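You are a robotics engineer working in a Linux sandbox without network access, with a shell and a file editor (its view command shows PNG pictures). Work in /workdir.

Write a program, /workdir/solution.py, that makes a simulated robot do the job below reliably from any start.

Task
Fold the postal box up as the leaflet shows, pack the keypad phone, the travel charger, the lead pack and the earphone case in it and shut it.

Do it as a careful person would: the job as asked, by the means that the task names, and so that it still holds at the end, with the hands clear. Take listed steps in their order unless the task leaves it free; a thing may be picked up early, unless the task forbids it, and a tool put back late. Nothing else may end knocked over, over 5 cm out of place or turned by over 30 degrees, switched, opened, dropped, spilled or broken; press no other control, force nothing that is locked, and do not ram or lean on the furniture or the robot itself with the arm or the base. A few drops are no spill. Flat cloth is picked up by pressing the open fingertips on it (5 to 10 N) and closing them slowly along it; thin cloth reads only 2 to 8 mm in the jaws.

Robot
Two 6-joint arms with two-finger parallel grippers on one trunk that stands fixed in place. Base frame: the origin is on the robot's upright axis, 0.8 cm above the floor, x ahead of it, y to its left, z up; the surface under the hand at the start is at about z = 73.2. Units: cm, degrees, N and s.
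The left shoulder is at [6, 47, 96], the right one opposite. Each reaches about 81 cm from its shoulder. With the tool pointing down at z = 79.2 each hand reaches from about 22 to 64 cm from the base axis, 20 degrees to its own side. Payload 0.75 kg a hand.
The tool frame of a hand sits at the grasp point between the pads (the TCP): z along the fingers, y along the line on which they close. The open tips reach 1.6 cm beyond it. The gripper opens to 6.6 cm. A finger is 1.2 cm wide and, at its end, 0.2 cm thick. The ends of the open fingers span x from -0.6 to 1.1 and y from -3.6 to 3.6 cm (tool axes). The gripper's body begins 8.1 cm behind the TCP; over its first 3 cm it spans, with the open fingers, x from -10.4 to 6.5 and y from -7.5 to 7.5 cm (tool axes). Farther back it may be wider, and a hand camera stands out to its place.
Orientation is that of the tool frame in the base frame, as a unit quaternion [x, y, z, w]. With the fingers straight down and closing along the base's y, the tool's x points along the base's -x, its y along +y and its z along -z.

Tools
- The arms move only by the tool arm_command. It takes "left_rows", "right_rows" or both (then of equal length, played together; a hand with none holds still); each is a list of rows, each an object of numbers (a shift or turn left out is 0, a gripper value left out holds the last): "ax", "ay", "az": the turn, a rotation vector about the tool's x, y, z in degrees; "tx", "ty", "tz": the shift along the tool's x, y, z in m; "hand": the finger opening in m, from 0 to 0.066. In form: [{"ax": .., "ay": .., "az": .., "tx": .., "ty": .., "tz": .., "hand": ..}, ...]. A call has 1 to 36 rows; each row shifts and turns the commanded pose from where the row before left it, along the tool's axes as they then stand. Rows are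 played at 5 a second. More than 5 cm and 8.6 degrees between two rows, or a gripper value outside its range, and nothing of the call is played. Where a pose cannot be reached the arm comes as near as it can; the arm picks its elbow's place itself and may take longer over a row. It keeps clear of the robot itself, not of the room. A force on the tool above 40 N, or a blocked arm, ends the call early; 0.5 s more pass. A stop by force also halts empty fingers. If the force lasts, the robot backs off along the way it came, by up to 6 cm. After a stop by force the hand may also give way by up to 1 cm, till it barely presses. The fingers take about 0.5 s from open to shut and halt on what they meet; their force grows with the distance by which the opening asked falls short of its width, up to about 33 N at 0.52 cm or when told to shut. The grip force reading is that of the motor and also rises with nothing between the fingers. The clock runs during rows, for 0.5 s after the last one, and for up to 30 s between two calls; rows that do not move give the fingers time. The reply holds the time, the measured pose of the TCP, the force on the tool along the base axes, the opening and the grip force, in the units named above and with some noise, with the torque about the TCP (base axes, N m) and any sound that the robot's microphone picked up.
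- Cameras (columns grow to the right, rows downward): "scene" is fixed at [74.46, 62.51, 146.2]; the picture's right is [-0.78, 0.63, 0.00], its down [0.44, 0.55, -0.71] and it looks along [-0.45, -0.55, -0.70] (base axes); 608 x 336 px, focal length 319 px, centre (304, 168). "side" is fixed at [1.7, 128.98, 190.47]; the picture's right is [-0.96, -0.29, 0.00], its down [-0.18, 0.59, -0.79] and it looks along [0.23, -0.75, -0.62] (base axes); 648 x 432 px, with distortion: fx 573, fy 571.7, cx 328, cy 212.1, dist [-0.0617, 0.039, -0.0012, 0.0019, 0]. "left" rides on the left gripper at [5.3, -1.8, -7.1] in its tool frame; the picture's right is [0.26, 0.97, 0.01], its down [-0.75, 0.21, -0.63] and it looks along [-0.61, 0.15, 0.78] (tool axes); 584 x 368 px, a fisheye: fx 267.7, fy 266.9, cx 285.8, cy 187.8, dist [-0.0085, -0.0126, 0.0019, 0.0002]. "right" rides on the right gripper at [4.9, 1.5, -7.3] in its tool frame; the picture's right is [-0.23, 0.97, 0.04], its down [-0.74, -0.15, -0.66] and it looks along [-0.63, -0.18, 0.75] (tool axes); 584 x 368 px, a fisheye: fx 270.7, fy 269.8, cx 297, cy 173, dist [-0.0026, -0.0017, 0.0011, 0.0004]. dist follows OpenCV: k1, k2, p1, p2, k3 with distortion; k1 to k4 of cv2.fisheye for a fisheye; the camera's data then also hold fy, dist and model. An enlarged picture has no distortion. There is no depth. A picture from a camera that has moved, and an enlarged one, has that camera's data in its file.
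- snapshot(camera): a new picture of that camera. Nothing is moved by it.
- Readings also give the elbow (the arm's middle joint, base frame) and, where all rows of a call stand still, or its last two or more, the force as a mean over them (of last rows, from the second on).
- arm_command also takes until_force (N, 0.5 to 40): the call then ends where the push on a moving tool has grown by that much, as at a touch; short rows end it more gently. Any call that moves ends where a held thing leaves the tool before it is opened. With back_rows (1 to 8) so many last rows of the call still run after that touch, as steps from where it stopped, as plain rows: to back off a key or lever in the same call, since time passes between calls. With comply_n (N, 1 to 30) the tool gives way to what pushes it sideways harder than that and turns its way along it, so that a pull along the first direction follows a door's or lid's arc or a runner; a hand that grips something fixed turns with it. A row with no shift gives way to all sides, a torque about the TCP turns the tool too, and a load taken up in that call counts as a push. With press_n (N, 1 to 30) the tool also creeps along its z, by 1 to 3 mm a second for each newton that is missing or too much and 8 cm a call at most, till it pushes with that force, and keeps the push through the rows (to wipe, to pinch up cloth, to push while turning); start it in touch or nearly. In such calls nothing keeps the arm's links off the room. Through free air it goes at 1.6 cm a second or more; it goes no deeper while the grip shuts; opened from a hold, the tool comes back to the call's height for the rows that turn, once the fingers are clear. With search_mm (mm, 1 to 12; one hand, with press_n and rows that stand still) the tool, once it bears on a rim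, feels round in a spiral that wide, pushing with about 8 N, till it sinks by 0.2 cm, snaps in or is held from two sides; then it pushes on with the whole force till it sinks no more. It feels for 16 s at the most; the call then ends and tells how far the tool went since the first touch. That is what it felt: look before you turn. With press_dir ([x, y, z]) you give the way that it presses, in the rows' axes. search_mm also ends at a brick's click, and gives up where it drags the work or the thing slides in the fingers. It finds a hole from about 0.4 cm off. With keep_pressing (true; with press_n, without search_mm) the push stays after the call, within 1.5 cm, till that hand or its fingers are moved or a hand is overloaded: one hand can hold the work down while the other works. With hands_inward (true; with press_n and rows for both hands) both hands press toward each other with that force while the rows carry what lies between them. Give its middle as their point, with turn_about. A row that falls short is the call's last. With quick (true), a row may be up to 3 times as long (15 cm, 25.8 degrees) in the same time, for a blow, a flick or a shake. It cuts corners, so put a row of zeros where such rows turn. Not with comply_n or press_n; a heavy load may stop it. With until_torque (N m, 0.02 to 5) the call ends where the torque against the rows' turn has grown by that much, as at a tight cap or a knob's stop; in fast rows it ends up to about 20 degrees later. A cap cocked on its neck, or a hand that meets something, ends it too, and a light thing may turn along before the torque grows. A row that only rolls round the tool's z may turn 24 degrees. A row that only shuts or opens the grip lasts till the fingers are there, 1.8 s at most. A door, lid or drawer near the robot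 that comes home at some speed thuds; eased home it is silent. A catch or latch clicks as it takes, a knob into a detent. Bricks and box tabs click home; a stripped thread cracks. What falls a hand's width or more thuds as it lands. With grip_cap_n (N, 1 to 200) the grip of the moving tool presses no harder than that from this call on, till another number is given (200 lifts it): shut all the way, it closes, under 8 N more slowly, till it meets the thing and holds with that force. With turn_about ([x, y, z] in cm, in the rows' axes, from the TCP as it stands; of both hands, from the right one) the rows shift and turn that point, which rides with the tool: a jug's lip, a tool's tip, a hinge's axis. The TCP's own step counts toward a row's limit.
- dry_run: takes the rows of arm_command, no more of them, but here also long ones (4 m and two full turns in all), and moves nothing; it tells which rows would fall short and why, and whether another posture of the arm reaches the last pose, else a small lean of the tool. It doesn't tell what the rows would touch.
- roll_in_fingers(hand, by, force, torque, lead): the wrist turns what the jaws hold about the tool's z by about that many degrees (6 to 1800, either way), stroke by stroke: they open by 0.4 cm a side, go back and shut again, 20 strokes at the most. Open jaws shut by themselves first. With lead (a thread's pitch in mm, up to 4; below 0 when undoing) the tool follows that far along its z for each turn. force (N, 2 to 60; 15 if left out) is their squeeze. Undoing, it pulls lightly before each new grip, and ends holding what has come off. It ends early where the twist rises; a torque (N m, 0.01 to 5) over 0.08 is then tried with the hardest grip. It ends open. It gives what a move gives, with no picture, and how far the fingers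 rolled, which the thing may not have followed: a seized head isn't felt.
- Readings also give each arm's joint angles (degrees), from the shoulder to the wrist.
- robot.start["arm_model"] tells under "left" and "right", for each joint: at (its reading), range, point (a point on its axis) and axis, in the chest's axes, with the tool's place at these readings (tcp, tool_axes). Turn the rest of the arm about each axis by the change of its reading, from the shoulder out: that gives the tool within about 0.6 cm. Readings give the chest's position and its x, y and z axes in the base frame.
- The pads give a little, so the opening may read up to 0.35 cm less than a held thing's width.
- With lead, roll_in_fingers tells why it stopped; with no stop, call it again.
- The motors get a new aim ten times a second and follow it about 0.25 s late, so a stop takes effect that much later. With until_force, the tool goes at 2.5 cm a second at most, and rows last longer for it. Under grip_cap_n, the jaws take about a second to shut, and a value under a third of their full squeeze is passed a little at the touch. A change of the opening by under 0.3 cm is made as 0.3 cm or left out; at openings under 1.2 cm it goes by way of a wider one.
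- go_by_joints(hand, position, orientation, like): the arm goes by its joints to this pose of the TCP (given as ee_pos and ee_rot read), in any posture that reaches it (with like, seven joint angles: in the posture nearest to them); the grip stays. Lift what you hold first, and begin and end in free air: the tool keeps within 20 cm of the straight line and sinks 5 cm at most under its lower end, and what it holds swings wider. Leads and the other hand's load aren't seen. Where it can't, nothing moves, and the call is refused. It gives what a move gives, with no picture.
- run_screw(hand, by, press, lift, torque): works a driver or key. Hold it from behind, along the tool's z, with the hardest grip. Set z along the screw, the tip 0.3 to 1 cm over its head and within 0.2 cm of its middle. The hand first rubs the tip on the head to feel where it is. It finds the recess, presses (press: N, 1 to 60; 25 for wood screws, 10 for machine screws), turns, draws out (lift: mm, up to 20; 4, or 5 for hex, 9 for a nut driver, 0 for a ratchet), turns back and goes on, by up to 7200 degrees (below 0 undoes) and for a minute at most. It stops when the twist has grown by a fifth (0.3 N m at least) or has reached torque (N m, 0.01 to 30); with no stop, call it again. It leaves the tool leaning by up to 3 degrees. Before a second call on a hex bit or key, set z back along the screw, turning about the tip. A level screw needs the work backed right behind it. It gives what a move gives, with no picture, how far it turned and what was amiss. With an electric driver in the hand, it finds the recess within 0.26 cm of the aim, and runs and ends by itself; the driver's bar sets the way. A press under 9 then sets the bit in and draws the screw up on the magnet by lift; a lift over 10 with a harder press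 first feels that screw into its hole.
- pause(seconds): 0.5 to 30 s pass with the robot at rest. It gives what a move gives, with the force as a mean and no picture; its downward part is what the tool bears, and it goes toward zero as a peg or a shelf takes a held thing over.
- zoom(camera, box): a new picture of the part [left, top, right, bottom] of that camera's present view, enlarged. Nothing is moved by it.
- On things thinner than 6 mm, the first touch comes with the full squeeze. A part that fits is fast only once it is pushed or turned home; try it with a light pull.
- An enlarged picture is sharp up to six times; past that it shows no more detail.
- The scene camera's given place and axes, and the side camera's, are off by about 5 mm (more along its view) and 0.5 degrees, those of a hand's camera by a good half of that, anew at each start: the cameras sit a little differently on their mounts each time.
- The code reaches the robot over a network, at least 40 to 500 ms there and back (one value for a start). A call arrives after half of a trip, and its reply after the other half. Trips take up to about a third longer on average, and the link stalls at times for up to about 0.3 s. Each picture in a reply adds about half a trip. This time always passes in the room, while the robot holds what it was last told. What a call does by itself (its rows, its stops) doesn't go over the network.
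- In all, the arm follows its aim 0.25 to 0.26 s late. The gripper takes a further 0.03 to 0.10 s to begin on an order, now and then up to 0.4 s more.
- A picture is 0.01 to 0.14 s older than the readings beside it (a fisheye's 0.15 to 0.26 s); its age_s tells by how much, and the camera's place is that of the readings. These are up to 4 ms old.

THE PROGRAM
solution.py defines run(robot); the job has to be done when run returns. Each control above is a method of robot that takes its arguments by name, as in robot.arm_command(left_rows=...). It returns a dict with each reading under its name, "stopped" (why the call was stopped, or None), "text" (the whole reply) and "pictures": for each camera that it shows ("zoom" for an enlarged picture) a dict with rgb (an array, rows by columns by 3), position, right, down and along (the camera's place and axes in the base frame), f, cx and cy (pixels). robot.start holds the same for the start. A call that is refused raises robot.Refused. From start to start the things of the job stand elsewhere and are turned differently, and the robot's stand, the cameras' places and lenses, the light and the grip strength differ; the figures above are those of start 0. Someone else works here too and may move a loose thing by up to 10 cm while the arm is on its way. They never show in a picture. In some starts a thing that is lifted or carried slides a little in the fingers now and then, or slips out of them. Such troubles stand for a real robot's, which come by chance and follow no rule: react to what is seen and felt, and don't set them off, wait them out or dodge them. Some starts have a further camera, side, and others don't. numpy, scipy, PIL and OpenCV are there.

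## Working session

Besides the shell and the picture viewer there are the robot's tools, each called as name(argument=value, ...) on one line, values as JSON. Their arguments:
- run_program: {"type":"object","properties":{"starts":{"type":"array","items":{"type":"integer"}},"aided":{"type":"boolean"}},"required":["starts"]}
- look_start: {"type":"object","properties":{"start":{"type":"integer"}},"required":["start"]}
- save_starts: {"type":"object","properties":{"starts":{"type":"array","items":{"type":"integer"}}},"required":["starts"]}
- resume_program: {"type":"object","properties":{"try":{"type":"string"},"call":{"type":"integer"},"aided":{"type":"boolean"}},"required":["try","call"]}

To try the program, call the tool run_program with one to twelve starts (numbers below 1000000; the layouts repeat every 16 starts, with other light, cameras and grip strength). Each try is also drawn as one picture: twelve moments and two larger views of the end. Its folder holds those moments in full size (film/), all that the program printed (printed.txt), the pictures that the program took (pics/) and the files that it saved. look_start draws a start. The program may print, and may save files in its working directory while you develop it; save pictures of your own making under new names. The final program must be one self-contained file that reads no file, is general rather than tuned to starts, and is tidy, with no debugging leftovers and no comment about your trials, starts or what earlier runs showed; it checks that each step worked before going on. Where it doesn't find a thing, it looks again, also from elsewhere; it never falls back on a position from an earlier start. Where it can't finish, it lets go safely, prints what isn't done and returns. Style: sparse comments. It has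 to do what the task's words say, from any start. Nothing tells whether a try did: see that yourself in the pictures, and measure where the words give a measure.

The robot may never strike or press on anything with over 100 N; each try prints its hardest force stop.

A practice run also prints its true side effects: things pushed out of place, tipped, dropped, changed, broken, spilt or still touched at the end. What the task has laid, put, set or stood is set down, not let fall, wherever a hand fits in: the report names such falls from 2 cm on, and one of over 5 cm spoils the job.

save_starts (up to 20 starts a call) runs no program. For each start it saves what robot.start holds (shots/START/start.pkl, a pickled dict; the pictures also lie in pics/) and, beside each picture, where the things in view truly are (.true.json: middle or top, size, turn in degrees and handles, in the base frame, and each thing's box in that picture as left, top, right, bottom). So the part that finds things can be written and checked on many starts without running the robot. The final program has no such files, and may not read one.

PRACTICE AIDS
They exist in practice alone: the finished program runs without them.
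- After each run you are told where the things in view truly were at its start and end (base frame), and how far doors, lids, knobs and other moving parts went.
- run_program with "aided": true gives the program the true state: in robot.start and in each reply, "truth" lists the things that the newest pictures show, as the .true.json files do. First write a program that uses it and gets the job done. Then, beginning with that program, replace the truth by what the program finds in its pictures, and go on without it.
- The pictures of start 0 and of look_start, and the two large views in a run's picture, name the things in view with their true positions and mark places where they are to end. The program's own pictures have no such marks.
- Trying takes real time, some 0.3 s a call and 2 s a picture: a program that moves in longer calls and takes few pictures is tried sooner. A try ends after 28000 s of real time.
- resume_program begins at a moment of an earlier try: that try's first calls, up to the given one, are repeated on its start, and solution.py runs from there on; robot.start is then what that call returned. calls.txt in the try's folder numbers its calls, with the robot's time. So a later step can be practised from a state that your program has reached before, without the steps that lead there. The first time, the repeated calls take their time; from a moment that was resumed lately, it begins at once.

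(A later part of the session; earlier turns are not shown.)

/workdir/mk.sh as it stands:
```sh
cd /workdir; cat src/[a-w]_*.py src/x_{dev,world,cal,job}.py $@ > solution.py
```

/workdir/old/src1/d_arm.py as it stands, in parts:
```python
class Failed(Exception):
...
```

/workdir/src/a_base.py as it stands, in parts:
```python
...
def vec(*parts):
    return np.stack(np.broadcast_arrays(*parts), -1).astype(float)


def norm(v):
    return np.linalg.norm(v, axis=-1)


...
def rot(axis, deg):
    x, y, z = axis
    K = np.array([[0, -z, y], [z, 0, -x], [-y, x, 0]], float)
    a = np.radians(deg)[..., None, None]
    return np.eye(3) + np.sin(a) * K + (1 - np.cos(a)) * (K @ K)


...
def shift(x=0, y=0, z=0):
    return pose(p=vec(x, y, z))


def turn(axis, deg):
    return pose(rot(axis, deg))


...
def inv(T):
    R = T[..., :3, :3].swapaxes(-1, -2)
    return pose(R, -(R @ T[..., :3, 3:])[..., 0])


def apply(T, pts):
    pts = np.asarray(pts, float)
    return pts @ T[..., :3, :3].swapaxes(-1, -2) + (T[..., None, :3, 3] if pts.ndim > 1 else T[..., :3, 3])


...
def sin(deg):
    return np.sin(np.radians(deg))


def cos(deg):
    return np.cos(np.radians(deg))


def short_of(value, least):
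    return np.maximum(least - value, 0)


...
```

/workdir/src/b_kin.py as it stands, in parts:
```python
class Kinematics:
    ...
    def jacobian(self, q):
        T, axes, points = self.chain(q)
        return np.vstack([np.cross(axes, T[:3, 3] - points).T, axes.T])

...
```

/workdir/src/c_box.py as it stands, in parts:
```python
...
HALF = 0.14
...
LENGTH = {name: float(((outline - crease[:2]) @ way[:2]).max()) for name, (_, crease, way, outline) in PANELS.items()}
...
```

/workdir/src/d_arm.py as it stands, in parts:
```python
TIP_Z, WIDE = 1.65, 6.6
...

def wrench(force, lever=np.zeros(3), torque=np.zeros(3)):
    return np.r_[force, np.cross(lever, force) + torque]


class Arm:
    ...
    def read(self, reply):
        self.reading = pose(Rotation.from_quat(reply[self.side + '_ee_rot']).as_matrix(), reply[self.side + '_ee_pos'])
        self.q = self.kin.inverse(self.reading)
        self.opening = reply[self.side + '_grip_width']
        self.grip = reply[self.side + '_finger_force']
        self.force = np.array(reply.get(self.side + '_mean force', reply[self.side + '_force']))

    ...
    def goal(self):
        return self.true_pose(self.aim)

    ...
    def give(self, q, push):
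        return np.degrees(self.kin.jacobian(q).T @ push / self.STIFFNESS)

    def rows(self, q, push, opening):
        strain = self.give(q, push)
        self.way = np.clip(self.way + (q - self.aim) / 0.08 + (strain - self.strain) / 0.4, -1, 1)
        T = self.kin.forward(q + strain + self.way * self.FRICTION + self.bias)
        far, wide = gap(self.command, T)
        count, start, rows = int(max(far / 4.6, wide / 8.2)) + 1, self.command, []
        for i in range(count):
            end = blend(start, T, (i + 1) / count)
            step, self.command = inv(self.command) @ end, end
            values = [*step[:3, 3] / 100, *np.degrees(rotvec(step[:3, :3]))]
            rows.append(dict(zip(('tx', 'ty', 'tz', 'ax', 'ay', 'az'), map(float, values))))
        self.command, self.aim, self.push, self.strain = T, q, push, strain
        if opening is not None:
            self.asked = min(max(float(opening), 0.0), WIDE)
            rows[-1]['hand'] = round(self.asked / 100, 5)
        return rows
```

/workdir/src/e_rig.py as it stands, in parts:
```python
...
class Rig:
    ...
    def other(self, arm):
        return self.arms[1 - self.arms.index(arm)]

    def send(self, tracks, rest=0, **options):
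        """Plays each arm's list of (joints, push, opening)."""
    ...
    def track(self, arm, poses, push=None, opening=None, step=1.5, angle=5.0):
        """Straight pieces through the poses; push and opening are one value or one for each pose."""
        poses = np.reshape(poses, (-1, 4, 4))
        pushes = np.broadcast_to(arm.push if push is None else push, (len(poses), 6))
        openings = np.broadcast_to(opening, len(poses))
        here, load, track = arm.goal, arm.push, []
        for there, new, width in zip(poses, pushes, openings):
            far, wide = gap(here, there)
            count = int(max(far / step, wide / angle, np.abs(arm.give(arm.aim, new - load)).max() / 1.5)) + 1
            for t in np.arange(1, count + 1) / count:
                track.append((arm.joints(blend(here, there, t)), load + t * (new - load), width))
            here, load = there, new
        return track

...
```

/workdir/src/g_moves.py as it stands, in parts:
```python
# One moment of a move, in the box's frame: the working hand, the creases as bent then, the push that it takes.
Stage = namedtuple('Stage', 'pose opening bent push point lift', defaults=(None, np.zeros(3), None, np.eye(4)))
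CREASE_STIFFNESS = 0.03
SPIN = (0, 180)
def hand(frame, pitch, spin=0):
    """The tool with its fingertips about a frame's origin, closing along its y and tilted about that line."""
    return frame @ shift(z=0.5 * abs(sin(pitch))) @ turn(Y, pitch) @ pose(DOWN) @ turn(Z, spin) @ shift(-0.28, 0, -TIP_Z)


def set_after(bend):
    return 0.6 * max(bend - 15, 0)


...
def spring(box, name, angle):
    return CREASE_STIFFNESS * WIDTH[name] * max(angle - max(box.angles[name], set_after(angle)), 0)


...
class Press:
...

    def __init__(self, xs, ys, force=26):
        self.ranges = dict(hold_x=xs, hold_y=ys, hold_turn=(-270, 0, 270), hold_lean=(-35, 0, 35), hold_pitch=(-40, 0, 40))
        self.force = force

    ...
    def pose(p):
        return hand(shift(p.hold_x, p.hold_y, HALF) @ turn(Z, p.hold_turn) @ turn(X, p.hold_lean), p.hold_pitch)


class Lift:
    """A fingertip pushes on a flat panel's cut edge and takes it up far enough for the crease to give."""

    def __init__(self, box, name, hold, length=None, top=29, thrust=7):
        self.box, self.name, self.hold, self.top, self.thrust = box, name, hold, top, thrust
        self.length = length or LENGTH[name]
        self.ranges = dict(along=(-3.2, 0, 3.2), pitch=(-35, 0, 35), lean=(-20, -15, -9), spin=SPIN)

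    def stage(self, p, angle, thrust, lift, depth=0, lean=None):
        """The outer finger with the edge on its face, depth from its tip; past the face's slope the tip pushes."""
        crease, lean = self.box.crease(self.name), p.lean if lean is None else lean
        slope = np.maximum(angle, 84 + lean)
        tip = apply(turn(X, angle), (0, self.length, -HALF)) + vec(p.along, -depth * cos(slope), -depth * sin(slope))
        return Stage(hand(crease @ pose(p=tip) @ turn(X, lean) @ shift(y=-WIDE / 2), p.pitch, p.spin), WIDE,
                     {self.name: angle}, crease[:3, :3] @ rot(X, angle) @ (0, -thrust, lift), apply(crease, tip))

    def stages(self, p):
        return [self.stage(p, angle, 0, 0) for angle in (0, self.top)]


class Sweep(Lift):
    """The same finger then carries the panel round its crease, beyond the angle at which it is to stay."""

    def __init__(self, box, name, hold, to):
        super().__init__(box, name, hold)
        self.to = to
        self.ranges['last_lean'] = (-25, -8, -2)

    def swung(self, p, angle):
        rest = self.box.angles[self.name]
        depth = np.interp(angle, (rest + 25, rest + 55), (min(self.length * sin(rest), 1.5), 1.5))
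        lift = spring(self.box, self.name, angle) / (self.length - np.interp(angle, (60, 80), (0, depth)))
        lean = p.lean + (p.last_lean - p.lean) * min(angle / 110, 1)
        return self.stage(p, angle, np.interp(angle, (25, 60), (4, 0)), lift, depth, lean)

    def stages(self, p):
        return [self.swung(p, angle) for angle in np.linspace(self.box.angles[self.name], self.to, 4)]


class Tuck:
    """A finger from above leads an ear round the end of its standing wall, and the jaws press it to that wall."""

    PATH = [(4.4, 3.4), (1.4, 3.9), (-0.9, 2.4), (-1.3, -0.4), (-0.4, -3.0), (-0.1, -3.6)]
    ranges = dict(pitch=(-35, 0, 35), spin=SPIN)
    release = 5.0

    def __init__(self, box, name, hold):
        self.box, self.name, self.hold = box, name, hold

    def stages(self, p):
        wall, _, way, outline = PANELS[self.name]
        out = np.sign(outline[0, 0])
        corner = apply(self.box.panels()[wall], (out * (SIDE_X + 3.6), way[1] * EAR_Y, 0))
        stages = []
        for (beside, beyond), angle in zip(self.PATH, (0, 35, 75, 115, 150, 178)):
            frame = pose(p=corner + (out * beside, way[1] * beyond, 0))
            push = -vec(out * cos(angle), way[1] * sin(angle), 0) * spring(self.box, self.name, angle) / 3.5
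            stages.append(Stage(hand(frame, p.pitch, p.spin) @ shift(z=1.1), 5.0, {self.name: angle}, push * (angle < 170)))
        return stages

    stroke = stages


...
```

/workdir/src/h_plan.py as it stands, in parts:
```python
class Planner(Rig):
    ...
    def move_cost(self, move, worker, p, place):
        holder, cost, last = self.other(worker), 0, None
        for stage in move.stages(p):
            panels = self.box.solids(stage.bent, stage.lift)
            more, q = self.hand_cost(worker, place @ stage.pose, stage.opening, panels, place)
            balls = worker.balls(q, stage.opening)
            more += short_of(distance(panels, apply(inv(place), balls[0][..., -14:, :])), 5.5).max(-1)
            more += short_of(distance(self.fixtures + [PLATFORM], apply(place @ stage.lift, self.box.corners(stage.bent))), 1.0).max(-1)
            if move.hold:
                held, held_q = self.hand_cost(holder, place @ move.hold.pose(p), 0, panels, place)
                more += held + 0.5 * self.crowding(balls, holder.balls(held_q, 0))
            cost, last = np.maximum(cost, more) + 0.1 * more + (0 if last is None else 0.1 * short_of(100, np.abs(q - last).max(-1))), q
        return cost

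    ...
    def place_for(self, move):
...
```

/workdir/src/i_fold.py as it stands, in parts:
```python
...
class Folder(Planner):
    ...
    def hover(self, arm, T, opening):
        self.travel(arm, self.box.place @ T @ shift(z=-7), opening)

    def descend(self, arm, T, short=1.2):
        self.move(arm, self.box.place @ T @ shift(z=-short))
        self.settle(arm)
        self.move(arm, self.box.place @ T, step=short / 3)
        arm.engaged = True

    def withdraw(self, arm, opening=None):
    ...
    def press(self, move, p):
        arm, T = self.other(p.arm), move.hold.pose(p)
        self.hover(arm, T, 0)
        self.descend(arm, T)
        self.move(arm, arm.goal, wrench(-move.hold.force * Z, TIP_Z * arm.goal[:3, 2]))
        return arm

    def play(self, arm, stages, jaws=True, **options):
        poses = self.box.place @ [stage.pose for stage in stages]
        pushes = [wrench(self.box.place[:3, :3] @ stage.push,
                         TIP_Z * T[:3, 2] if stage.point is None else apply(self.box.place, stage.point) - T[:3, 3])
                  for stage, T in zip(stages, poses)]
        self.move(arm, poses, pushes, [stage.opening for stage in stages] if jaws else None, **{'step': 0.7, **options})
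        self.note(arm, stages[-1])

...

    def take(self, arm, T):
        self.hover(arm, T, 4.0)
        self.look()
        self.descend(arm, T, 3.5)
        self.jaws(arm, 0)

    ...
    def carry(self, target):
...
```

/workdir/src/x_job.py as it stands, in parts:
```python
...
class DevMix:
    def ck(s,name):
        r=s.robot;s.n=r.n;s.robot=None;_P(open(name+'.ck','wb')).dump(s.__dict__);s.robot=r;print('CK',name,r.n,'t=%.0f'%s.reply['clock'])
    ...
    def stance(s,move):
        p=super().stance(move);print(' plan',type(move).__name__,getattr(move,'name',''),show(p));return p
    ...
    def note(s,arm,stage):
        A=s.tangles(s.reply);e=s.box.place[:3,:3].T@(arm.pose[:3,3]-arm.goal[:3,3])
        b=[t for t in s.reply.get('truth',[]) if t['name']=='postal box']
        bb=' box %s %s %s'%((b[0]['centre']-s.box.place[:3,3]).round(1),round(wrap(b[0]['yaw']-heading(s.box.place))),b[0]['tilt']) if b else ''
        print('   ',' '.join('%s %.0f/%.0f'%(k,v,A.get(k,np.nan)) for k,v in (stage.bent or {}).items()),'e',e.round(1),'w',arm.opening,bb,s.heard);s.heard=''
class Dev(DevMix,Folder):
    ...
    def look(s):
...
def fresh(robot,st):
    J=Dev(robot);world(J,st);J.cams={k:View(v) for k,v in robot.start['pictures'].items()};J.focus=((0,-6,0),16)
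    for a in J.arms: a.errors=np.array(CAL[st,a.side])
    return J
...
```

```bash
cd /workdir && cat src/x_dev.py src/x_world.py src/x_job.py; head -c 1500 src/x_cal.py; echo; cat /tmp/lift.py; echo ------; cat /tmp/m.py
```

```text
import pickle
LOG=[]
class Rec:
    def __init__(s,robot):
        s.r=robot; s.start=robot.start; s.Refused=robot.Refused; s.n=0
        LOG.append(('start',{},robot.start))
    def __getattr__(s,name):
        def f(**kw):
            s.n+=1
            r=getattr(s.r,name)(**kw)
            LOG.append((name,kw,r))
            return r
        return f
    def save(s):
        pickle.dump(LOG,open('log.pkl','wb'))
def Tof(r,side):
    return pose(Rotation.from_quat(r[side+'_ee_rot']).as_matrix(),r[side+'_ee_pos'])
import json, glob
_LEAF=[((181,78),(325,104)),((581,82),(725,84)),((1019,90),(1163,104)),((1504,93),(1640,55)),((162,418),(308,400)),((594,360),(738,374)),((997,392),(1133,345)),((1506,358),(1650,364)),((221,634),(366,635)),((581,678),(724,686)),((1030,678),(1177,665)),((1487,646),(1630,674)),((176,941),(320,942)),((664,940),(809,944)),((1054,928),(1191,966)),((1494,946),(1637,920))]
_EDGE=[((35,219),(442,224)),((520,250),(884,192)),((900,262),(1290,212)),((1380,237),(1768,218)),((50,555),(442,530)),((490,522),(884,484)),((930,555),(1320,463)),((1380,476),(1768,530)),((43,751),(442,797)),((490,835),(884,778)),((915,836),(1326,758)),((1380,800),(1768,836)),((45,1075),(440,1077)),((500,1091),(884,1065)),((935,1075),(1326,1090)),((1370,1104),(1768,1070))]
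def _xy(p,s): return np.array([90-(p[1]-289*(s//4))/3.4,65-(p[0]-442*(s%4))/3.4])
def _quad(pp,s,deep,inset=0):
    a,b=_xy(pp[0],s),_xy(pp[1],s);d=unit(b-a);n=np.array([-d[1],d[0]])
    return np.array([a+inset*n,b+inset*n,b+(deep-inset)*n,a+(deep-inset)*n])
def world(rig,s):
    b=json.load(open('/workdir/boxposes.json'))[str(s)];s%=16
    rig.box=Box(pose(rot(Z,np.degrees(b[3])),b[:3]));rig.table=b[2]-.14
    rig.top=_quad(_EDGE[s],s,65)
    rig.fixtures=[prism(_quad(_LEAF[s],s,19.3,i),0,rig.table+h) for i,h in ((0,8),(2.9,17),(6,26.5))]
import io, time, traceback
def show(p): return ' '.join(f'{k.replace("hold_","h")}={v:.1f}' if k!='arm' else v.side for k,v in vars(p).items())
def tname(k):
    n=k.replace('postal box ','').replace('lid ','').replace('wall top','rim').replace(' wall','')
    if n.startswith('left '): n=n[5:]+'-'
    if n.startswith('right '): n=n[6:]+'+'
    return n
class _P(pickle.Pickler):
    def persistent_id(s,o):
        if isinstance(o,type) and globals().get(o.__name__) is o and o.__module__==Rec.__module__: return o.__name__
class _U(pickle.Unpickler):
    def persistent_load(s,n): return globals()[n]
class DevMix:
    def ck(s,name):
        r=s.robot;s.n=r.n;s.robot=None;_P(open(name+'.ck','wb')).dump(s.__dict__);s.robot=r;print('CK',name,r.n,'t=%.0f'%s.reply['clock'])
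    @classmethod
    def load(c,robot,f):
        s=c.__new__(c);s.__dict__=_U(open(glob.glob('/workdir/runs/'+f.replace('/','*/')+'.ck')[0],'rb')).load();s.robot=robot;robot.n=s.n
        return s
    def stance(s,move):
        p=super().stance(move);print(' plan',type(move).__name__,getattr(move,'name',''),show(p));return p
    def tangles(s,r):
        return {tname(t['name']):t['now'] for t in r.get('truth',[]) if 'now' in t and t['name'].startswith('postal')}
    def note(s,arm,stage):
        A=s.tangles(s.reply);e=s.box.place[:3,:3].T@(arm.pose[:3,3]-arm.goal[:3,3])
        b=[t for t in s.reply.get('truth',[]) if t['name']=='postal box']
        bb=' box %s %s %s'%((b[0]['centre']-s.box.place[:3,3]).round(1),round(wrap(b[0]['yaw']-heading(s.box.place))),b[0]['tilt']) if b else ''
        print('   ',' '.join('%s %.0f/%.0f'%(k,v,A.get(k,np.nan)) for k,v in (stage.bent or {}).items()),'e',e.round(1),'w',arm.opening,bb,s.heard);s.heard=''
class Dev(DevMix,Folder):
    def zoomat(s,p,r,cam='scene'):
        V=s.cams[cam];p=apply(s.box.place,p);u=V.pixels(p);w=r*V.f[0]/norm(p-V.T[:3,3])
        s.reply=dict(s.reply,truth=s.robot.zoom(camera=cam,box=[int(max(u[0]-w,0)),int(max(u[1]-w*.7,0)),int(min(u[0]+w,V.w)),int(min(u[1]+w*.7,V.h))])['truth'])
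    def look(s):
        s.zoomat(*s.focus)
        r=s.reply;A=s.tangles(r);s.box.angles.update(A);P=[];Q=[];yaw=None
        for t in r['truth']:
            n=tname(t['name'])
            if n in ('side+','side-','front','back','lid','flap','rim','inner'): P.append(s.box.crease(n)[:3,3]);Q.append(t['pivot'])
            if t['name']=='postal box': P.append((0,0,0));Q.append(t['centre']);yaw=t['yaw']
        yaw=heading(s.box.place) if yaw is None else yaw
        x=least_squares(lambda x:np.r_[(apply(pose(rot(Z,x[2]),(x[0],x[1],0)),P)-Q)[:,:2].ravel(),(x[2]-yaw)*.01],[*Q[0][:2],yaw]).x
        s.box.place=pose(rot(Z,x[2]),(x[0],x[1],s.box.place[2,3]))
        print('  look',x.round(1),' '.join('%s=%.0f'%kv for kv in A.items() if abs(kv[1])>1))
def fresh(robot,st):
    J=Dev(robot);world(J,st);J.cams={k:View(v) for k,v in robot.start['pictures'].items()};J.focus=((0,-6,0),16)
    for a in J.arms: a.errors=np.array(CAL[st,a.side])
    return J
def run(robot):
    robot=Rec(robot)
    try: main(robot)
    except Exception: traceback.print_exc(limit=-3,file=__import__('sys').stdout)
    finally: robot.save()
base=Press((-7,0,7),(-6,0,6));lid=Press((-7,0,7),(16,21.7,27))
CAL={(12, 'left'): [0.12651, -0.26467, -0.00448, -0.0008, -0.00153, -0.00057, 0.13581, 0.24641, -0.16618, -0.49828, 0.54536, -0.68307, -0.16982, 0.21976, -0.01491, -0.00207, -0.00302, -0.00179], (12, 'right'): [0.53076, -0.1911, 0.05766, 0.00095, -0.00261, 0.00029, 0.06955, 0.1536, 0.14612, -0.1584, 1.26543, 0.00828, -0.27429, -0.09272, -0.52204, 0.00151, -0.00372, -0.00254], (6, 'left'): [0.46623, 0.02803, -0.18389, -0.00399, 0.01006, 0.00209, -0.51953, -0.37763, -0.35425, 2.2354, 1.60172, 1.57278, -0.02514, 0.26676, -0.63874, -0.00055, -0.00305, -0.00343], (6, 'right'): [0.14425, -0.31181, -0.11762, 0.00338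, 0.00384, -0.00199, -0.49466, -0.10195, -0.37114, 1.93003, 0.96885, 0.37216, -0.14302, -0.17928, -0.20196, 0.00147, -0.00142, -0.00051]}

def quiet(J):
    so=__import__('sys').stdout;__import__('sys').stdout=io.StringIO();J.look();__import__('sys').stdout=so
def lift(J,a,name,lean,N,pitch=0,follow=0,T=4,press=6,tops=(12,),along=0,spin=0,dstep=1.5,lean0=None,counter=.7):
    quiet(J);h=J.other(a);hp=h.push.copy()
    C=J.box.place@J.box.crease(name);L=LENGTH[name];lean0=lean if lean0 is None else lean0
    def H(y,z,ln): return hand(C@shift(along,y,z+.17*max(-sin(ln),0))@turn(X,ln)@shift(y=-WIDE/2),pitch,spin)
    def go(*S,**k):
        Ts=[H(*s[:3]) for s in S];tr=J.track(a,Ts,[wrench(C[:3,:3]@(0,s[3],s[4]),apply(C,(along,s[0],s[1]))-T_[:3,3]) for s,T_ in zip(S,Ts)],**k)
        J.send({a:tr,h:[(h.aim,hp+wrench(-counter*t[1][:3]*(1,1,0),TIP_Z*h.goal[:3,2]),None) for t in tr]})
    def tip(): return apply(inv(C)@a.pose@inv(a.goal)@C,last)
    
    if gap(a.goal,H(L+.8,1.5,lean0))[0]>8: J.travel(a,H(L+.8,0,lean0)@shift(z=-7),WIDE)
    J.move(a,H(L+.8,1.5,lean0));a.bias=FREE
    go((L+.5,-.14,lean0,0,-press),(L,-.14,lean0,-N,-press),(L,-.14,lean,-N,-1),step=.3,angle=3);last=(along,L,-.14);out=['%.2f,%.2f,%.2f'%tuple(tip()-last)];t0=0
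    for top in tops:
        S=[]
        for th in np.arange(t0+dstep,top+.1,dstep):
            t=T*min(th/5,1);S.append((L*cos(th)+.14*sin(th),L*sin(th)-.14*cos(th),lean+follow*th,-N*cos(th)-t*sin(th),-N*sin(th)+t*cos(th)))
        go(*S);t0=top;last=(along,*S[-1][:2])
        A=J.tangles(J.reply)[name];ok=tip()[2]<.3+L*sin(A)
        out.append('%.0f(x%.2f,y%.2f,d%.2f)'%(A,tip()[0]-along,tip()[1]-L*cos(A),tip()[2]-L*sin(A)+.14) if ok else 'SLIP')
        if not ok: break
    go((*S[-1][:3],0,0),(L+1,3,lean,0,0))
    B=J.box.place;quiet(J)
    print(name,'lean',lean0,lean,'N',N,'pitch',pitch,' '.join(out),'slid %.1f %.1f'%gap(B,J.box.place))
    return ok
------
def main(robot):
    J=fresh(robot,6);J.focus=((0,-3,0),17);L,R=J.arms
    mv=Sweep(J.box,'side+',Press((-7,0,7),(-2.5,-2,-1.5),32),30);p=J.stance(mv);J.press(mv,p);J.ck('a')
    for l0,ln,pt in ((-15,-15,0),(-4,-20,0),(-15,-15,-10),(-4,-20,-10),(-15,-15,-25),(-4,-20,-25)):
        for N in (3,5,7.5):
            if lift(J,p.arm,'side+',ln,N,pt,lean0=l0,along=1.5,spin=180): break
```

View /workdir/start0/pics/000_scene.png

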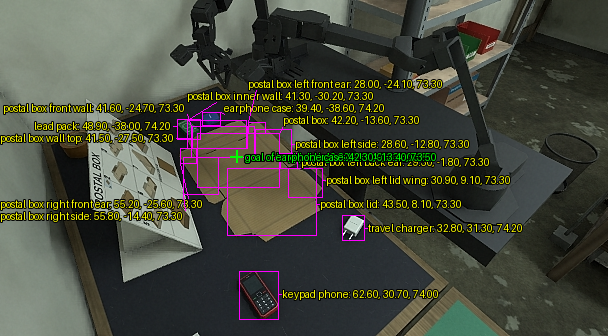

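```bash
cd /workdir && ls runs | tail -40 && ls runs/034* && cat runs/034*/printed.txt | head -60 && cat shots/6/pics/000_scene.true.json | head -c 5000
```

```text
002_start0
003_start6
005_start6
006_start12
006_start6
007_start12
008_start12
009_start12
010_start12
011_start12
012_start12
013_start12
014_start12
015_start12
016_start12
017_start12
018_start12
019_start12
020_start12
021_start12
022_start12
023_start12
024_start12
025_start12
026_start12
027_start12
028_start12
029_start12
030_start6
031_start12
032_start6
033_start6
034_start6
a.ck
calls.txt
film
film.png
log.pkl
pics
printed.txt
solution.py
 plan Sweep side+ along=0.1 pitch=-9.3 lean=-15.9 spin=180.0 last_lean=-10.1 hx=-1.6 hy=-2.0 hturn=-34.7 hlean=-0.0 hpitch=-2.3 fault=0.0 score=0.0 right
CK a 6 t=14
side+ lean -15 -15 N 3 pitch 0 -0.33,-0.10,0.01 2(x-0.33,y-0.09,d-0.03) slid 0.0 0.0
side+ lean -4 -20 N 3 pitch 0 -0.18,-0.11,-0.03 4(x-0.16,y-0.09,d-0.16) slid 0.0 0.0
side+ lean -15 -15 N 3 pitch -10 -0.46,-0.12,-0.02 3(x-0.44,y-0.08,d-0.11) slid 0.0 0.1
side+ lean -4 -20 N 3 pitch -10 -0.32,-0.09,-0.05 4(x-0.32,y-0.08,d-0.19) slid 0.0 0.0
side+ lean -15 -15 N 3 pitch -25 -0.42,-0.13,-0.05 3(x-0.38,y-0.12,d-0.09) slid 0.0 0.1
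side+ lean -4 -20 N 3 pitch -25 -0.40,-0.12,-0.04 4(x-0.40,y-0.10,d-0.15) slid 0.0 0.0
{"time_s": 0.0, "things": [{"name": "postal box", "centre": [42.6, 4.8, 75.0], "size": [22.3, 17.3, 0.3], "yaw": -170.0, "tilt": 0, "foot_top_z": [74.8, 75.1], "box": [181, 169, 305, 258]}, {"name": "keypad phone", "centre": [28.9, 32.0, 75.7], "size": [5.2, 12.1, 1.8], "yaw": 128.0, "tilt": 0, "foot_top_z": [74.8, 76.6], "box": [97, 286, 171, 330]}, {"name": "postal box inside", "top": [42.6, 4.6, 75.1], "size": [19.6, 13.6], "yaw": -170.0}, {"name": "travel charger", "centre": [50.0, 32.9, 75.8], "size": [3.7, 6.8, 2.0], "yaw": 174.0, "tilt": 0, "foot_top_z": [74.8, 76.8], "box": [81, 225, 118, 249]}, {"name": "lead pack", "centre": [46.4, -41.3, 75.8], "size": [4.3, 9.1, 1.9], "yaw": -123.0, "tilt": 0, "foot_top_z": [74.8, 76.7], "box": [381, 122, 402, 146]}, {"name": "earphone case", "centre": [38.7, -36.0, 75.8], "size": [5.2, 5.8, 1.9], "yaw": -59.0, "tilt": 0, "foot_top_z": [74.8, 76.8], "box": [383, 145, 408, 164]}, {"name": "postal box right front ear", "centre": [27.2, 13.6, 75.0], "handles": [[27.3, 15.9, 75.0]], "moves": "turns", "axis": [0.99, 0.17, 0.0], "pivot": [27.7, 10.7, 75.0], "now": -0.0, "shut_open": [90.0, 0.0], "box": [215, 258, 254, 286]}, {"name": "postal box right lid wing", "centre": [33.9, -19.1, 75.0], "handles": [[32.7, -20.4, 75.0]], "moves": "turns", "axis": [-0.17, 0.99, 0.0], "pivot": [35.7, -18.5, 75.0], "now": 0.0, "shut_open": [90.0, 0.0], "box": [322, 174, 376, 206]}, {"name": "postal box right side", "centre": [29.1, 2.5, 75.0], "moves": "turns", "axis": [-0.17, 0.99, 0.0], "pivot": [31.6, 2.9, 75.0], "now": 0.0, "shut_open": [90.0, 0.0], "box": [240, 217, 319, 272]}, {"name": "postal box right back ear", "centre": [31.0, -8.4, 75.0], "handles":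 [[31.8, -10.4, 75.0]], "moves": "turns", "axis": [-0.99, -0.17, 0.0], "pivot": [30.5, -5.7, 75.0], "now": 0.0, "shut_open": [90.0, 0.0], "box": [305, 205, 334, 228]}, {"name": "postal box front wall", "centre": [40.7, 15.7, 75.0], "moves": "turns", "axis": [0.99, 0.17, 0.0], "pivot": [41.1, 13.3, 75.0], "now": -0.0, "shut_open": [90.0, 0.0], "box": [160, 201, 238, 272]}, {"name": "postal box wall top", "centre": [40.2, 18.5, 75.0], "moves": "turns", "axis": [0.99, 0.17, 0.0], "pivot": [40.3, 18.1, 75.0], "now": -0.0, "shut_open": [90.0, 0.0], "box": [158, 212, 216, 272]}, {"name": "postal box lid", "centre": [46.2, -16.6, 75.0], "moves": "turns", "axis": [-0.99, -0.17, 0.0], "pivot": [44.8, -8.6, 75.0], "now": 0.0, "shut_open": [90.0, 0.0], "box": [261, 136, 369, 205]}, {"name": "postal box inner wall", "centre": [39.7, 21.2, 75.0], "handles": [[39.5, 22.8, 75.0]], "moves": "turns", "axis": [0.99, 0.17, 0.0], "pivot": [40.1, 18.8, 75.0], "now": -0.0, "shut_open": [90.0, 0.0], "box": [139, 214, 214, 285]}, {"name": "postal box back wall", "centre": [44.4, -6.2, 75.0], "moves": "turns", "axis": [-0.99, -0.17, 0.0], "pivot": [44.0, -3.8, 75.0], "now": -0.0, "shut_open": [90.0, 0.0], "box": [244, 160, 321, 216]}, {"name": "postal box lid flap", "centre": [48.0, -26.6, 75.0], "handles": [[48.2, -27.9, 75.0]], "moves": "turns", "axis": [-0.99, -0.17, 0.0], "pivot": [47.6, -24.7, 75.0], "now": 0.0, "shut_open": [90.0, 0.0], "box": [311, 133, 375, 172]}]}
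```

```bash
cd /workdir && python - <<'EOF'
import re
def sub(f,a,b):
    s=open(f).read(); assert a in s,(f,a); open(f,'w').write(s.replace(a,b))
sub('src/b_kin.py','''        return np.vstack([np.cross(axes, T[:3, 3] - points).T, axes.T])''','''        return np.concatenate([np.cross(axes, T[..., None, :3, 3] - points), axes], -1)''')
sub('src/d_arm.py','''    return np.r_[force, np.cross(lever, force) + torque]''','''    return np.concatenate(np.broadcast_arrays(force, np.cross(lever, force)), -1)''')
sub('src/d_arm.py','def wrench(force, lever=np.zeros(3), torque=np.zeros(3)):','def wrench(force, lever=np.zeros(3)):')
sub('src/d_arm.py','''        return np.degrees(self.kin.jacobian(q).T @ push / self.STIFFNESS)
''','''        """How far the joints, and the tool with them, yield under a push."""
        J = self.kin.jacobian(q)
        strain = (J * push[..., None, :]).sum(-1) / self.STIFFNESS
        return np.degrees(strain), norm((J[..., :3] * strain[..., None]).sum(-2))
''')
sub('src/d_arm.py','''        strain = self.give(q, push)
''','''        strain, far = self.give(q, push)
        strain = strain * self.MOST_GIVE / max(far, self.MOST_GIVE)
''')
sub('src/d_arm.py','''    EASY = ''','''    MOST_GIVE = 5.8
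    EASY = ''')
sub('src/e_rig.py','arm.give(arm.aim, new - load))','arm.give(arm.aim, new - load)[0])')
s=open('src/g_moves.py').read()
a=s.index('class Lift:'); b=s.index('class Tuck:')
s=s[:a]+'''class Lift:
    """A fingertip pushes on a flat panel's cut edge and takes it up far enough for the crease to give."""

    def __init__(self, box, name, hold, length=None, top=28, thrust=3.5):
        self.box, self.name, self.hold, self.top, self.thrust = box, name, hold, top, thrust
        self.length = length or LENGTH[name]
        self.ranges = dict(along=(-3.2, 0, 3.2), pitch=(-35, 0, 35), lean=(-36, -30, -20), spin=SPIN)

    def stage(self, p, angle, thrust, lift, depth=0, lean=None):
        """The outer finger with the edge on its face, depth from its tip; past the face's slope the tip pushes."""
        crease, lean = self.box.crease(self.name), p.lean if lean is None else lean
        slope, panel = np.maximum(angle, 84 + lean), crease[:3, :3] @ rot(X, angle)
        tip = apply(turn(X, angle), (0, self.length, -HALF)) + vec(p.along, -depth * cos(slope), -depth * sin(slope))
        tip[..., 2] = np.maximum(tip[..., 2], -HALF - 0.17 * sin(lean))
        return Stage(hand(crease @ pose(p=tip) @ turn(X, lean) @ shift(y=-WIDE / 2), p.pitch, p.spin), WIDE,
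                     {self.name: angle}, panel @ (0, -thrust, lift), apply(crease, tip), panel[:, 2])

    def stages(self, p):
        return [self.stage(p, 0, self.thrust, 0, lean=-4), self.stage(p, 0, 0, 0), self.stage(p, self.top, 0, 0)]


class Sweep(Lift):
    """The same finger then carries the panel round its crease, beyond the angle at which it is to stay."""

    def __init__(self, box, name, hold, to):
        super().__init__(box, name, hold)
        self.to = to
        self.ranges['last_lean'] = (-25, -8, -2)

    def swung(self, p, angle):
        rest = self.box.angles[self.name]
        depth = np.interp(angle, (rest + 25, rest + 55), (min(self.length * sin(rest), 1.2), 1.2))
        lift = spring(self.box, self.name, angle) / (self.length - np.interp(angle, (60, 80), (0, depth)))
        lean = p.lean + (p.last_lean - p.lean) * min(angle / 110, 1)
        return self.stage(p, angle, np.interp(angle, (15, 45), (2, 0)), lift, depth, lean)

    def stages(self, p):
        rest = self.box.angles[self.name]
        return super().stages(p)[:int(rest < 8)] + [self.swung(p, angle) for angle in np.linspace(rest, self.to, 4)]


'''+s[b:]
s=s.replace("'pose opening bent push point lift', defaults=(None, np.zeros(3), None, np.eye(4))","'pose opening bent push point way lift', defaults=(None, np.zeros(3), None, np.zeros(3), np.eye(4))")
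open('src/g_moves.py','w').write(s)
sub('src/h_plan.py','''            balls = worker.balls(q, stage.opening)
''','''            more += 0.15 * short_of(4.5, worker.give(q, wrench(place[..., :3, :3] @ stage.push))[1])
            balls = worker.balls(q, stage.opening)
''')
s=open('src/i_fold.py').read()
a=s.index('    def play('); b=s.index('    def take(')
s=s[:a]+'''    def play(self, arm, stages, jaws=True, more=0, rest=0, step=0.7, angle=5.0):
        """Plays stages while the other hand takes up what the table's friction cannot; returns how far it trails."""
        place, holder = self.box.place, self.other(arm)
        poses = place @ [stage.pose for stage in stages]
        points = [apply(T, TIP_Z * Z) if stage.point is None else apply(place, stage.point) for stage, T in zip(stages, poses)]
        forces = np.array([stage.push + more * stage.way for stage in stages]) @ place[:3, :3].T
        tracks = {arm: self.track(arm, poses, wrench(forces, points - poses[:, :3, 3]),
                                  [stage.opening for stage in stages] if jaws else None, step, angle)}
        if holder.engaged:
            level = np.array([push[:3] * (1, 1, 0) for _, push, _ in tracks[arm]])
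            forces = holder.push[2] * Z - level * (1 - 2.5 / np.maximum(norm(level), 2.5))[:, None]
            tracks[holder] = [(holder.aim, push, None) for push in wrench(forces, TIP_Z * holder.goal[:3, 2])]
        self.send(tracks, rest)
        self.note(arm, stages[-1], more)
        return (points[-1] - apply(arm.pose @ inv(arm.goal), points[-1])) @ place[:3, :3]

    def drive(self, arm, stages, piece, more=0):
        """Plays stages piece by piece, and pushes the harder the farther the hand trails."""
        for i in list(range(0, len(stages), piece)) + [-1, -1]:
            part = stages[i:][:piece]
            miss = self.play(arm, part, more=more)
            lag, way = miss @ part[-1].way, self.box.place[:3, :3] @ part[-1].way
            if part[-1] is stages[-1] and lag < 0.15:
                break
            more = np.clip(more + lag / arm.give(arm.aim, wrench(way))[1], -4, 14)
        return miss

    def prepare(self, move):
        p = self.stance(move)
        if p.fault > 0.6:
            self.carry(self.place_for(move)[0])
            p = self.stance(move)
        return p

    def lift(self, move, p):
        arm, away = p.arm, self.box.crease(move.name)[:3, 1]
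        for attempt in range(3):
            thrust = move.thrust + attempt
            flat = move.stage(p, 0, 0, -6, lean=-4)
            outside = flat._replace(pose=pose(p=0.6 * away) @ flat.pose)
            self.descend(arm, shift(z=0.6) @ outside.pose)
            self.play(arm, [outside, move.stage(p, 0, thrust, -6, lean=-4), move.stage(p, 0, thrust, -1)], step=0.3, angle=3)
            stages = [move.stage(p, angle, thrust * min(1.6 - angle / move.top, 1), min(angle, 5) * 6 / move.length, 0.1)
                      for angle in np.linspace(0, move.top, 16)]
            self.drive(arm, stages, 4)
            self.play(arm, [stages[8], move.stage(p, 2, 0, 0), move.stage(p, 2, 0, 0)._replace(pose=pose(p=0.6 * away) @ move.stage(p, 2, 0, 0).pose)], step=0.4)
            self.look()
            if self.box.angles[move.name] > 5:
                return
        raise Failed(f'the {move.name} does not come up')

    def sweep(self, name, to, hold):
        move = Sweep(self.box, name, hold, to)
        p = self.prepare(move)
        arm, holder, away = p.arm, self.press(move, p), pose(p=0.7 * self.box.crease(name)[:3, 1])
        self.hover(arm, away @ move.stages(p)[0].pose, WIDE)
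        self.look()
        if self.box.angles[name] < 8:
            self.lift(move, p)
        else:
            self.descend(arm, away @ move.stages(p)[0].pose)
        start = self.box.angles[name]
        angles = np.r_[start, np.linspace(start, to, int((to - start) / 5) + 2)]
        self.drive(arm, [move.swung(p, angle) for angle in angles], 4)
        self.box.angles[name] = set_after(to)
        self.play(arm, [move.swung(p, angle) for angle in np.linspace(to, set_after(to) - 12, 9)[1:]], step=1.5)
        self.withdraw(arm)
        self.withdraw(holder)
        self.look()

'''+s[b:]
open('src/i_fold.py','w').write(s)
sub('src/x_job.py','def note(s,arm,stage):','def note(s,arm,stage,more=0):')
sub('src/x_job.py',"'w',arm.opening,bb","'w',arm.opening,'m%.1f'%more,bb")
sub('src/g_moves.py','force=26','force=30')
EOF
cat > /tmp/m.py <<'EOF'
def main(robot):
    J=fresh(robot,6);J.focus=((0,-3,0),17)
    J.sweep('side+',163,base);J.ck('a')
    J.sweep('side-',163,base);J.ck('b')
EOF
bash mk.sh /tmp/m.py
```

```text
(no output)
```

run_program(starts=[6], aided=true)

```text
start 6: the program ran to its end; ended at 149 s after 87 calls; force stops 0; side effects: none; picture: runs/035_start6/film.png
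truly, at the start (base frame, cm): postal box middle [42.6, 4.8, 75.0], turned -170.0 degrees; keypad phone middle [28.9, 32.0, 75.7], turned 128.0 degrees; postal box inside top [42.6, 4.6, 75.1], turned -170.0 degrees; travel charger middle [50.0, 32.9, 75.8], turned 174.0 degrees; lead pack middle [46.4, -41.3, 75.8], turned -123.0 degrees; earphone case middle [38.7, -36.0, 75.8], turned -59.0 degrees; postal box right front ear middle [27.2, 13.6, 75.0], turned to -0.0 degrees (shut 90.0, open 0.0); postal box right lid wing middle [33.9, -19.1, 75.0], turned to 0.0 degrees (shut 90.0, open 0.0); postal box right side middle [29.1, 2.5, 75.0], turned to 0.0 degrees (shut 90.0, open 0.0); postal box right back ear middle [31.0, -8.4, 75.0], turned to 0.0 degrees (shut 90.0, open 0.0); postal box front wall middle [40.7, 15.7, 75.0], turned to -0.0 degrees (shut 90.0, open 0.0); postal box wall top middle [40.2, 18.5, 75.0], turned to -0.0 degrees (shut 90.0, open 0.0); postal box lid middle [46.2, -16.6, 75.0], turned to 0.0 degrees (shut 90.0, open 0.0); postal box inner wall middle [39.7, 21.2, 75.0], turned to -0.0 degrees (shut 90.0, open 0.0); postal box back wall middle [44.4, -6.2, 75.0], turned to -0.0 degrees (shut 90.0, open 0.0); postal box lid flap middle [48.0, -26.6, 75.0], turned to 0.0 degrees (shut 90.0, open 0.0)
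truly, at the end (base frame, cm): postal box middle [38.7, 7.9, 75.0], turned -157.0 degrees; keypad phone middle [28.9, 32.0, 75.7], turned 128.0 degrees; postal box inside top [38.8, 7.8, 75.1], turned -157.0 degrees; travel charger middle [50.0, 32.9, 75.8], turned 174.0 degrees; lead pack middle [46.4, -41.3, 75.8], turned -123.0 degrees; earphone case middle [38.7, -36.0, 75.8], turned -59.0 degrees; postal box right side middle [28.3, 3.5, 77.4], turned to 86.0 degrees (shut 90.0, open 0.0); postal box left side middle [49.3, 12.5, 77.4], turned to 80.9 degrees (shut 90.0, open 0.0); postal box right back ear middle [30.9, -6.8, 77.3], turned to -37.6 degrees (shut 90.0, open 0.0); postal box back wall middle [43.1, -2.3, 75.0], turned to -0.0 degrees (shut 90.0, open 0.0); postal box left front ear middle [46.4, 23.0, 77.2], turned to -30.1 degrees (shut 90.0, open 0.0); postal box front wall middle [34.3, 18.2, 75.0], turned to 0.0 degrees (shut 90.0, open 0.0); postal box right front ear middle [22.5, 12.6, 77.3], turned to -37.5 degrees (shut 90.0, open 0.0); postal box wall top middle [33.2, 20.7, 75.0], turned to 0.0 degrees (shut 90.0, open 0.0); postal box left back ear middle [54.9, 3.3, 77.2], turned to -32.5 degrees (shut 90.0, open 0.0); postal box lid middle [47.3, -12.1, 75.0], turned to 0.0 degrees (shut 90.0, open 0.0)
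truly, parts that move: postal box right front ear turns from 90 (shut) to 0 (open) degrees: -0 at the start, -77.1 to -0 on the way, -37.5 at the end; postal box right lid wing turns from 90 (shut) to 0 (open) degrees: 0 at the start, 0 to 0 on the way, 0 at the end; postal box right side turns from 90 (shut) to 0 (open) degrees: 0 at the start, 0 to 160.9 on the way, 86 at the end; postal box right back ear turns from 90 (shut) to 0 (open) degrees: 0 at the start, -77.1 to 0 on the way, -37.6 at the end; postal box front wall turns from 90 (shut) to 0 (open) degrees: -0 at the start, -0 to 0.1 on the way, 0 at the end; postal box wall top turns from 90 (shut) to 0 (open) degrees: -0 at the start, -0 to -0 on the way, 0 at the end; postal box lid turns from 90 (shut) to 0 (open) degrees: 0 at the start, 0 to 0 on the way, 0 at the end; postal box inner wall turns from 90 (shut) to 0 (open) degrees: -0 at the start, -0 to -0 on the way, -0 at the end
n=180.0 last_lean=-10.2 hx=1.9 hy=3.4 hturn=71.3 hlean=13.1 hpitch=4.5 fault=2.0 score=2.5 left
 plan Carry  along=0.0 pitch=0.0 spin=180.0 fault=0.0 score=0.0 left
  look [  42.8    5.3 -170. ] side+=86 back ear+=-38 front ear+=-38
     e [-0.1  0.2 -0.1] w 0.18 m0.0  box [-4.   2.9  0. ] 14 0 
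  look [  38.7    8.3 -156.4] side+=86 front ear+=-38 back ear+=-38
 plan Sweep side- along=-1.9 pitch=-23.6 lean=-30.5 spin=0.0 last_lean=-4.8 hx=4.0 hy=2.4 hturn=88.7 hlean=6.8 hpitch=15.5 fault=0.0 score=0.2 left
  look [  38.7    8.2 -156.2] side+=86 back ear+=-38 front ear+=-38
    side- 0/1 e [ 0.2 -0.3 -0.1] w 6.6 m0.0  box [-0.  -0.1  0. ] 0 0 
    side- 6/1 e [3.3 2.2 1.1] w 6.58 m0.0  box [-0.  -0.1  0. ] 0 0 
    side- 13/1 e [2.8 1.3 0.2] w 6.58 m-4.0  box [-0.  -0.1  0. ] 0 0 
    side- 21/1 e [2.6 1.3 0.1] w 6.58 m-4.0  box [-0.  -0.1  0. ] 0 0 
    side- 28/1 e [ 2.3  1.1 -0. ] w 6.58 m-4.0  box [-0.  -0.1  0. ] 0 0 
    side- 2/1 e [ 0.1 -0.1 -0. ] w 6.58 m0.0  box [-0.  -0.2  0. ] 0 0 
  look [  38.7    8.  -156.2] side+=86 back ear+=-38 front ear+=-38
    side- 0/2 e [ 0.1 -0.3 -0.1] w 6.6 m0.0  box [-0.1 -0.   0. ] 0 0 
    side- 6/14 e [0.1 0.3 0.5] w 6.6 m0.0  box [-0.1 -0.   0. ] 0 0 
    side- 13/21 e [0.2 0.3 0.4] w 6.6 m-1.2  box [-0.1 -0.   0. ] 0 0 
    side- 21/27 e [0.3 0.3 0.3] w 6.6 m-2.3  box [-0.1 -0.   0. ] 0 0 
    side- 28/34 e [0.4 0.3 0.2] w 6.6 m-3.0  box [-0.1 -0.   0. ] 0 0 
    side- 2/15 e [-0.  -0.1 -0.1] w 6.58 m0.0  box [-0.1 -0.   0. ] 0 0 
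  look [  38.6    8.  -156.4] side-=15 side+=86 back ear+=-38 front ear+=-38
    side- 24/26 e [ 0.  -0.1 -0.1] w 6.6 m0.0  box [-0.  0.  0.] 0 0 
    side- 44/47 e [ 0.1 -0.1 -0.1] w 6.6 m0.3  box [-0.  0.  0.] 0 0 
    side- 64/72 e [0.6 0.1 0.1] w 6.6 m0.3  box [-0.  -0.1  0. ] 0 0 
    side- 84/108 e [ 1.5  0.3 -0. ] w 6.6 m-0.6  box [-0.  -0.1  0. ] 0 0 
    side- 104/118 e [ 1.1  0.3 -0. ] w 6.6 m-2.9  box [-0.  -0.1  0. ] 0 0 
    side- 123/131 e [0.9 0.2 0.1] w 6.6 m-4.0  box [-0.  -0.1  0. ] 0 0 
    side- 143/139 e [0.4 0.2 0.5] w 6.6 m-4.0  box [-0.  -0.1  0. ] 0 0 
    side- 163/145 e [-0.1  0.3  1.1] w 6.58 m-3.7  box [-0.  -0.1  0. ] 0 0 
    side- 163/148 e [0.  0.3 0.9] w 6.6 m0.3  box [-0.  -0.1  0. ] 0 0 
    side- 163/154 e [0.2 0.3 0.6] w 6.6 m3.4  box [-0.  -0.1  0. ] 0 0 
    side- 77/81 e [1.1 0.2 0.4] w 6.48 m0.0  box [ 0.1 -0.2  0. ] -1 0 
  look [  38.7    7.9 -156.9] side+=86 side-=81 back ear+=-38 front ear-=-30 front ear+=-38 back ear-=-32
CK b 87 t=148
```

```bash
cd /workdir && head -32 runs/035*/printed.txt | cut -c1-130
```

```text
 plan Sweep side+ along=-1.8 pitch=-16.0 lean=-22.8 spin=0.0 last_lean=-12.4 hx=-1.8 hy=-1.5 hturn=-159.5 hlean=-30.3 hpitch=13.4 
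  look [  42.5    4.9 -170.2] 
    side+ 0/1 e [-0.1  0.3 -0. ] w 6.6 m0.0  box [ 0. -0.  0.] 0 0 
    side+ 6/1 e [ 0.   0.2 -0.3] w 6.6 m0.0  box [0.  0.1 0. ] 0 0 
    side+ 13/7 e [ 0.   0.2 -0.4] w 6.6 m1.4  box [0.  0.2 0. ] 0 0 
    side+ 21/14 e [ 0.   0.1 -0.4] w 6.6 m3.1  box [0.1 0.2 0. ] 0 0 
    side+ 28/29 e [-0.2  0.1  0.2] w 6.61 m4.4  box [0.1 0.3 0. ] 0 0 
    side+ 2/8 e [ 0.   0.2 -0.1] w 6.6 m0.0  box [0.2 0.4 0. ] 0 0 
  look [  42.7    5.3 -169.9] side+=8
    side+ 18/11 e [ 0.1  0.4 -0.6] w 6.6 m0.0  box [ 0. -0.  0.] 0 0 
    side+ 37/26 e [ 0.5  0.4 -0.8] w 6.6 m2.1  box [ 0. -0.  0.] 0 0 
    side+ 56/81 e [-1.6  0.7  0.4] w 6.6 m4.2  box [ 0. -0.  0.] 0 0 
    side+ 76/103 e [-1.7  1.   0.2] w 6.6 m1.3  box [ 0. -0.  0.] 0 0 
    side+ 95/115 e [-1.3  1.1 -0.1] w 6.6 m-1.3  box [ 0. -0.  0.] 0 0 
    side+ 115/130 e [-0.9  1.  -0.4] w 6.6 m-3.2  box [ 0. -0.  0.] 0 0 
    side+ 134/140 e [-0.4  1.  -0.3] w 6.6 m-4.0  box [ 0. -0.  0.] 0 0 
    side+ 153/150 e [-0.1  0.9  0.2] w 6.6 m-4.0  box [0.1 0.1 0. ] 0 0 
    side+ 163/161 e [-0.2  0.9  0.1] w 6.6 m-3.8  box [0.1 0.1 0. ] 0 0 
    side+ 77/87 e [ 0.   0.2 -0.5] w 6.6 m0.0  box [0.1 0.1 0. ] 0 0 
  look [  42.8    5.3 -170.1] side+=86 back ear+=-38 front ear+=-38
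CK a 33 t=54
 plan Sweep side- along=-3.0 pitch=-35.0 lean=-20.0 spin=180.0 last_lean=-10.2 hx=1.9 hy=3.4 hturn=71.3 hlean=13.1 hpitch=4.5 faul
 plan Carry  along=0.0 pitch=0.0 spin=180.0 fault=0.0 score=0.0 left
  look [  42.8    5.3 -170. ] side+=86 back ear+=-38 front ear+=-38
     e [-0.1  0.2 -0.1] w 0.18 m0.0  box [-4.   2.9  0. ] 14 0 
  look [  38.7    8.3 -156.4] side+=86 front ear+=-38 back ear+=-38
 plan Sweep side- along=-1.9 pitch=-23.6 lean=-30.5 spin=0.0 last_lean=-4.8 hx=4.0 hy=2.4 hturn=88.7 hlean=6.8 hpitch=15.5 fault=0
  look [  38.7    8.2 -156.2] side+=86 back ear+=-38 front ear+=-38
    side- 0/1 e [ 0.2 -0.3 -0.1] w 6.6 m0.0  box [-0.  -0.1  0. ] 0 0 
    side- 6/1 e [3.3 2.2 1.1] w 6.58 m0.0  box [-0.  -0.1  0. ] 0 0 
    side- 13/1 e [2.8 1.3 0.2] w 6.58 m-4.0  box [-0.  -0.1  0. ] 0 0 
    side- 21/1 e [2.6 1.3 0.1] w 6.58 m-4.0  box [-0.  -0.1  0. ] 0 0 
```

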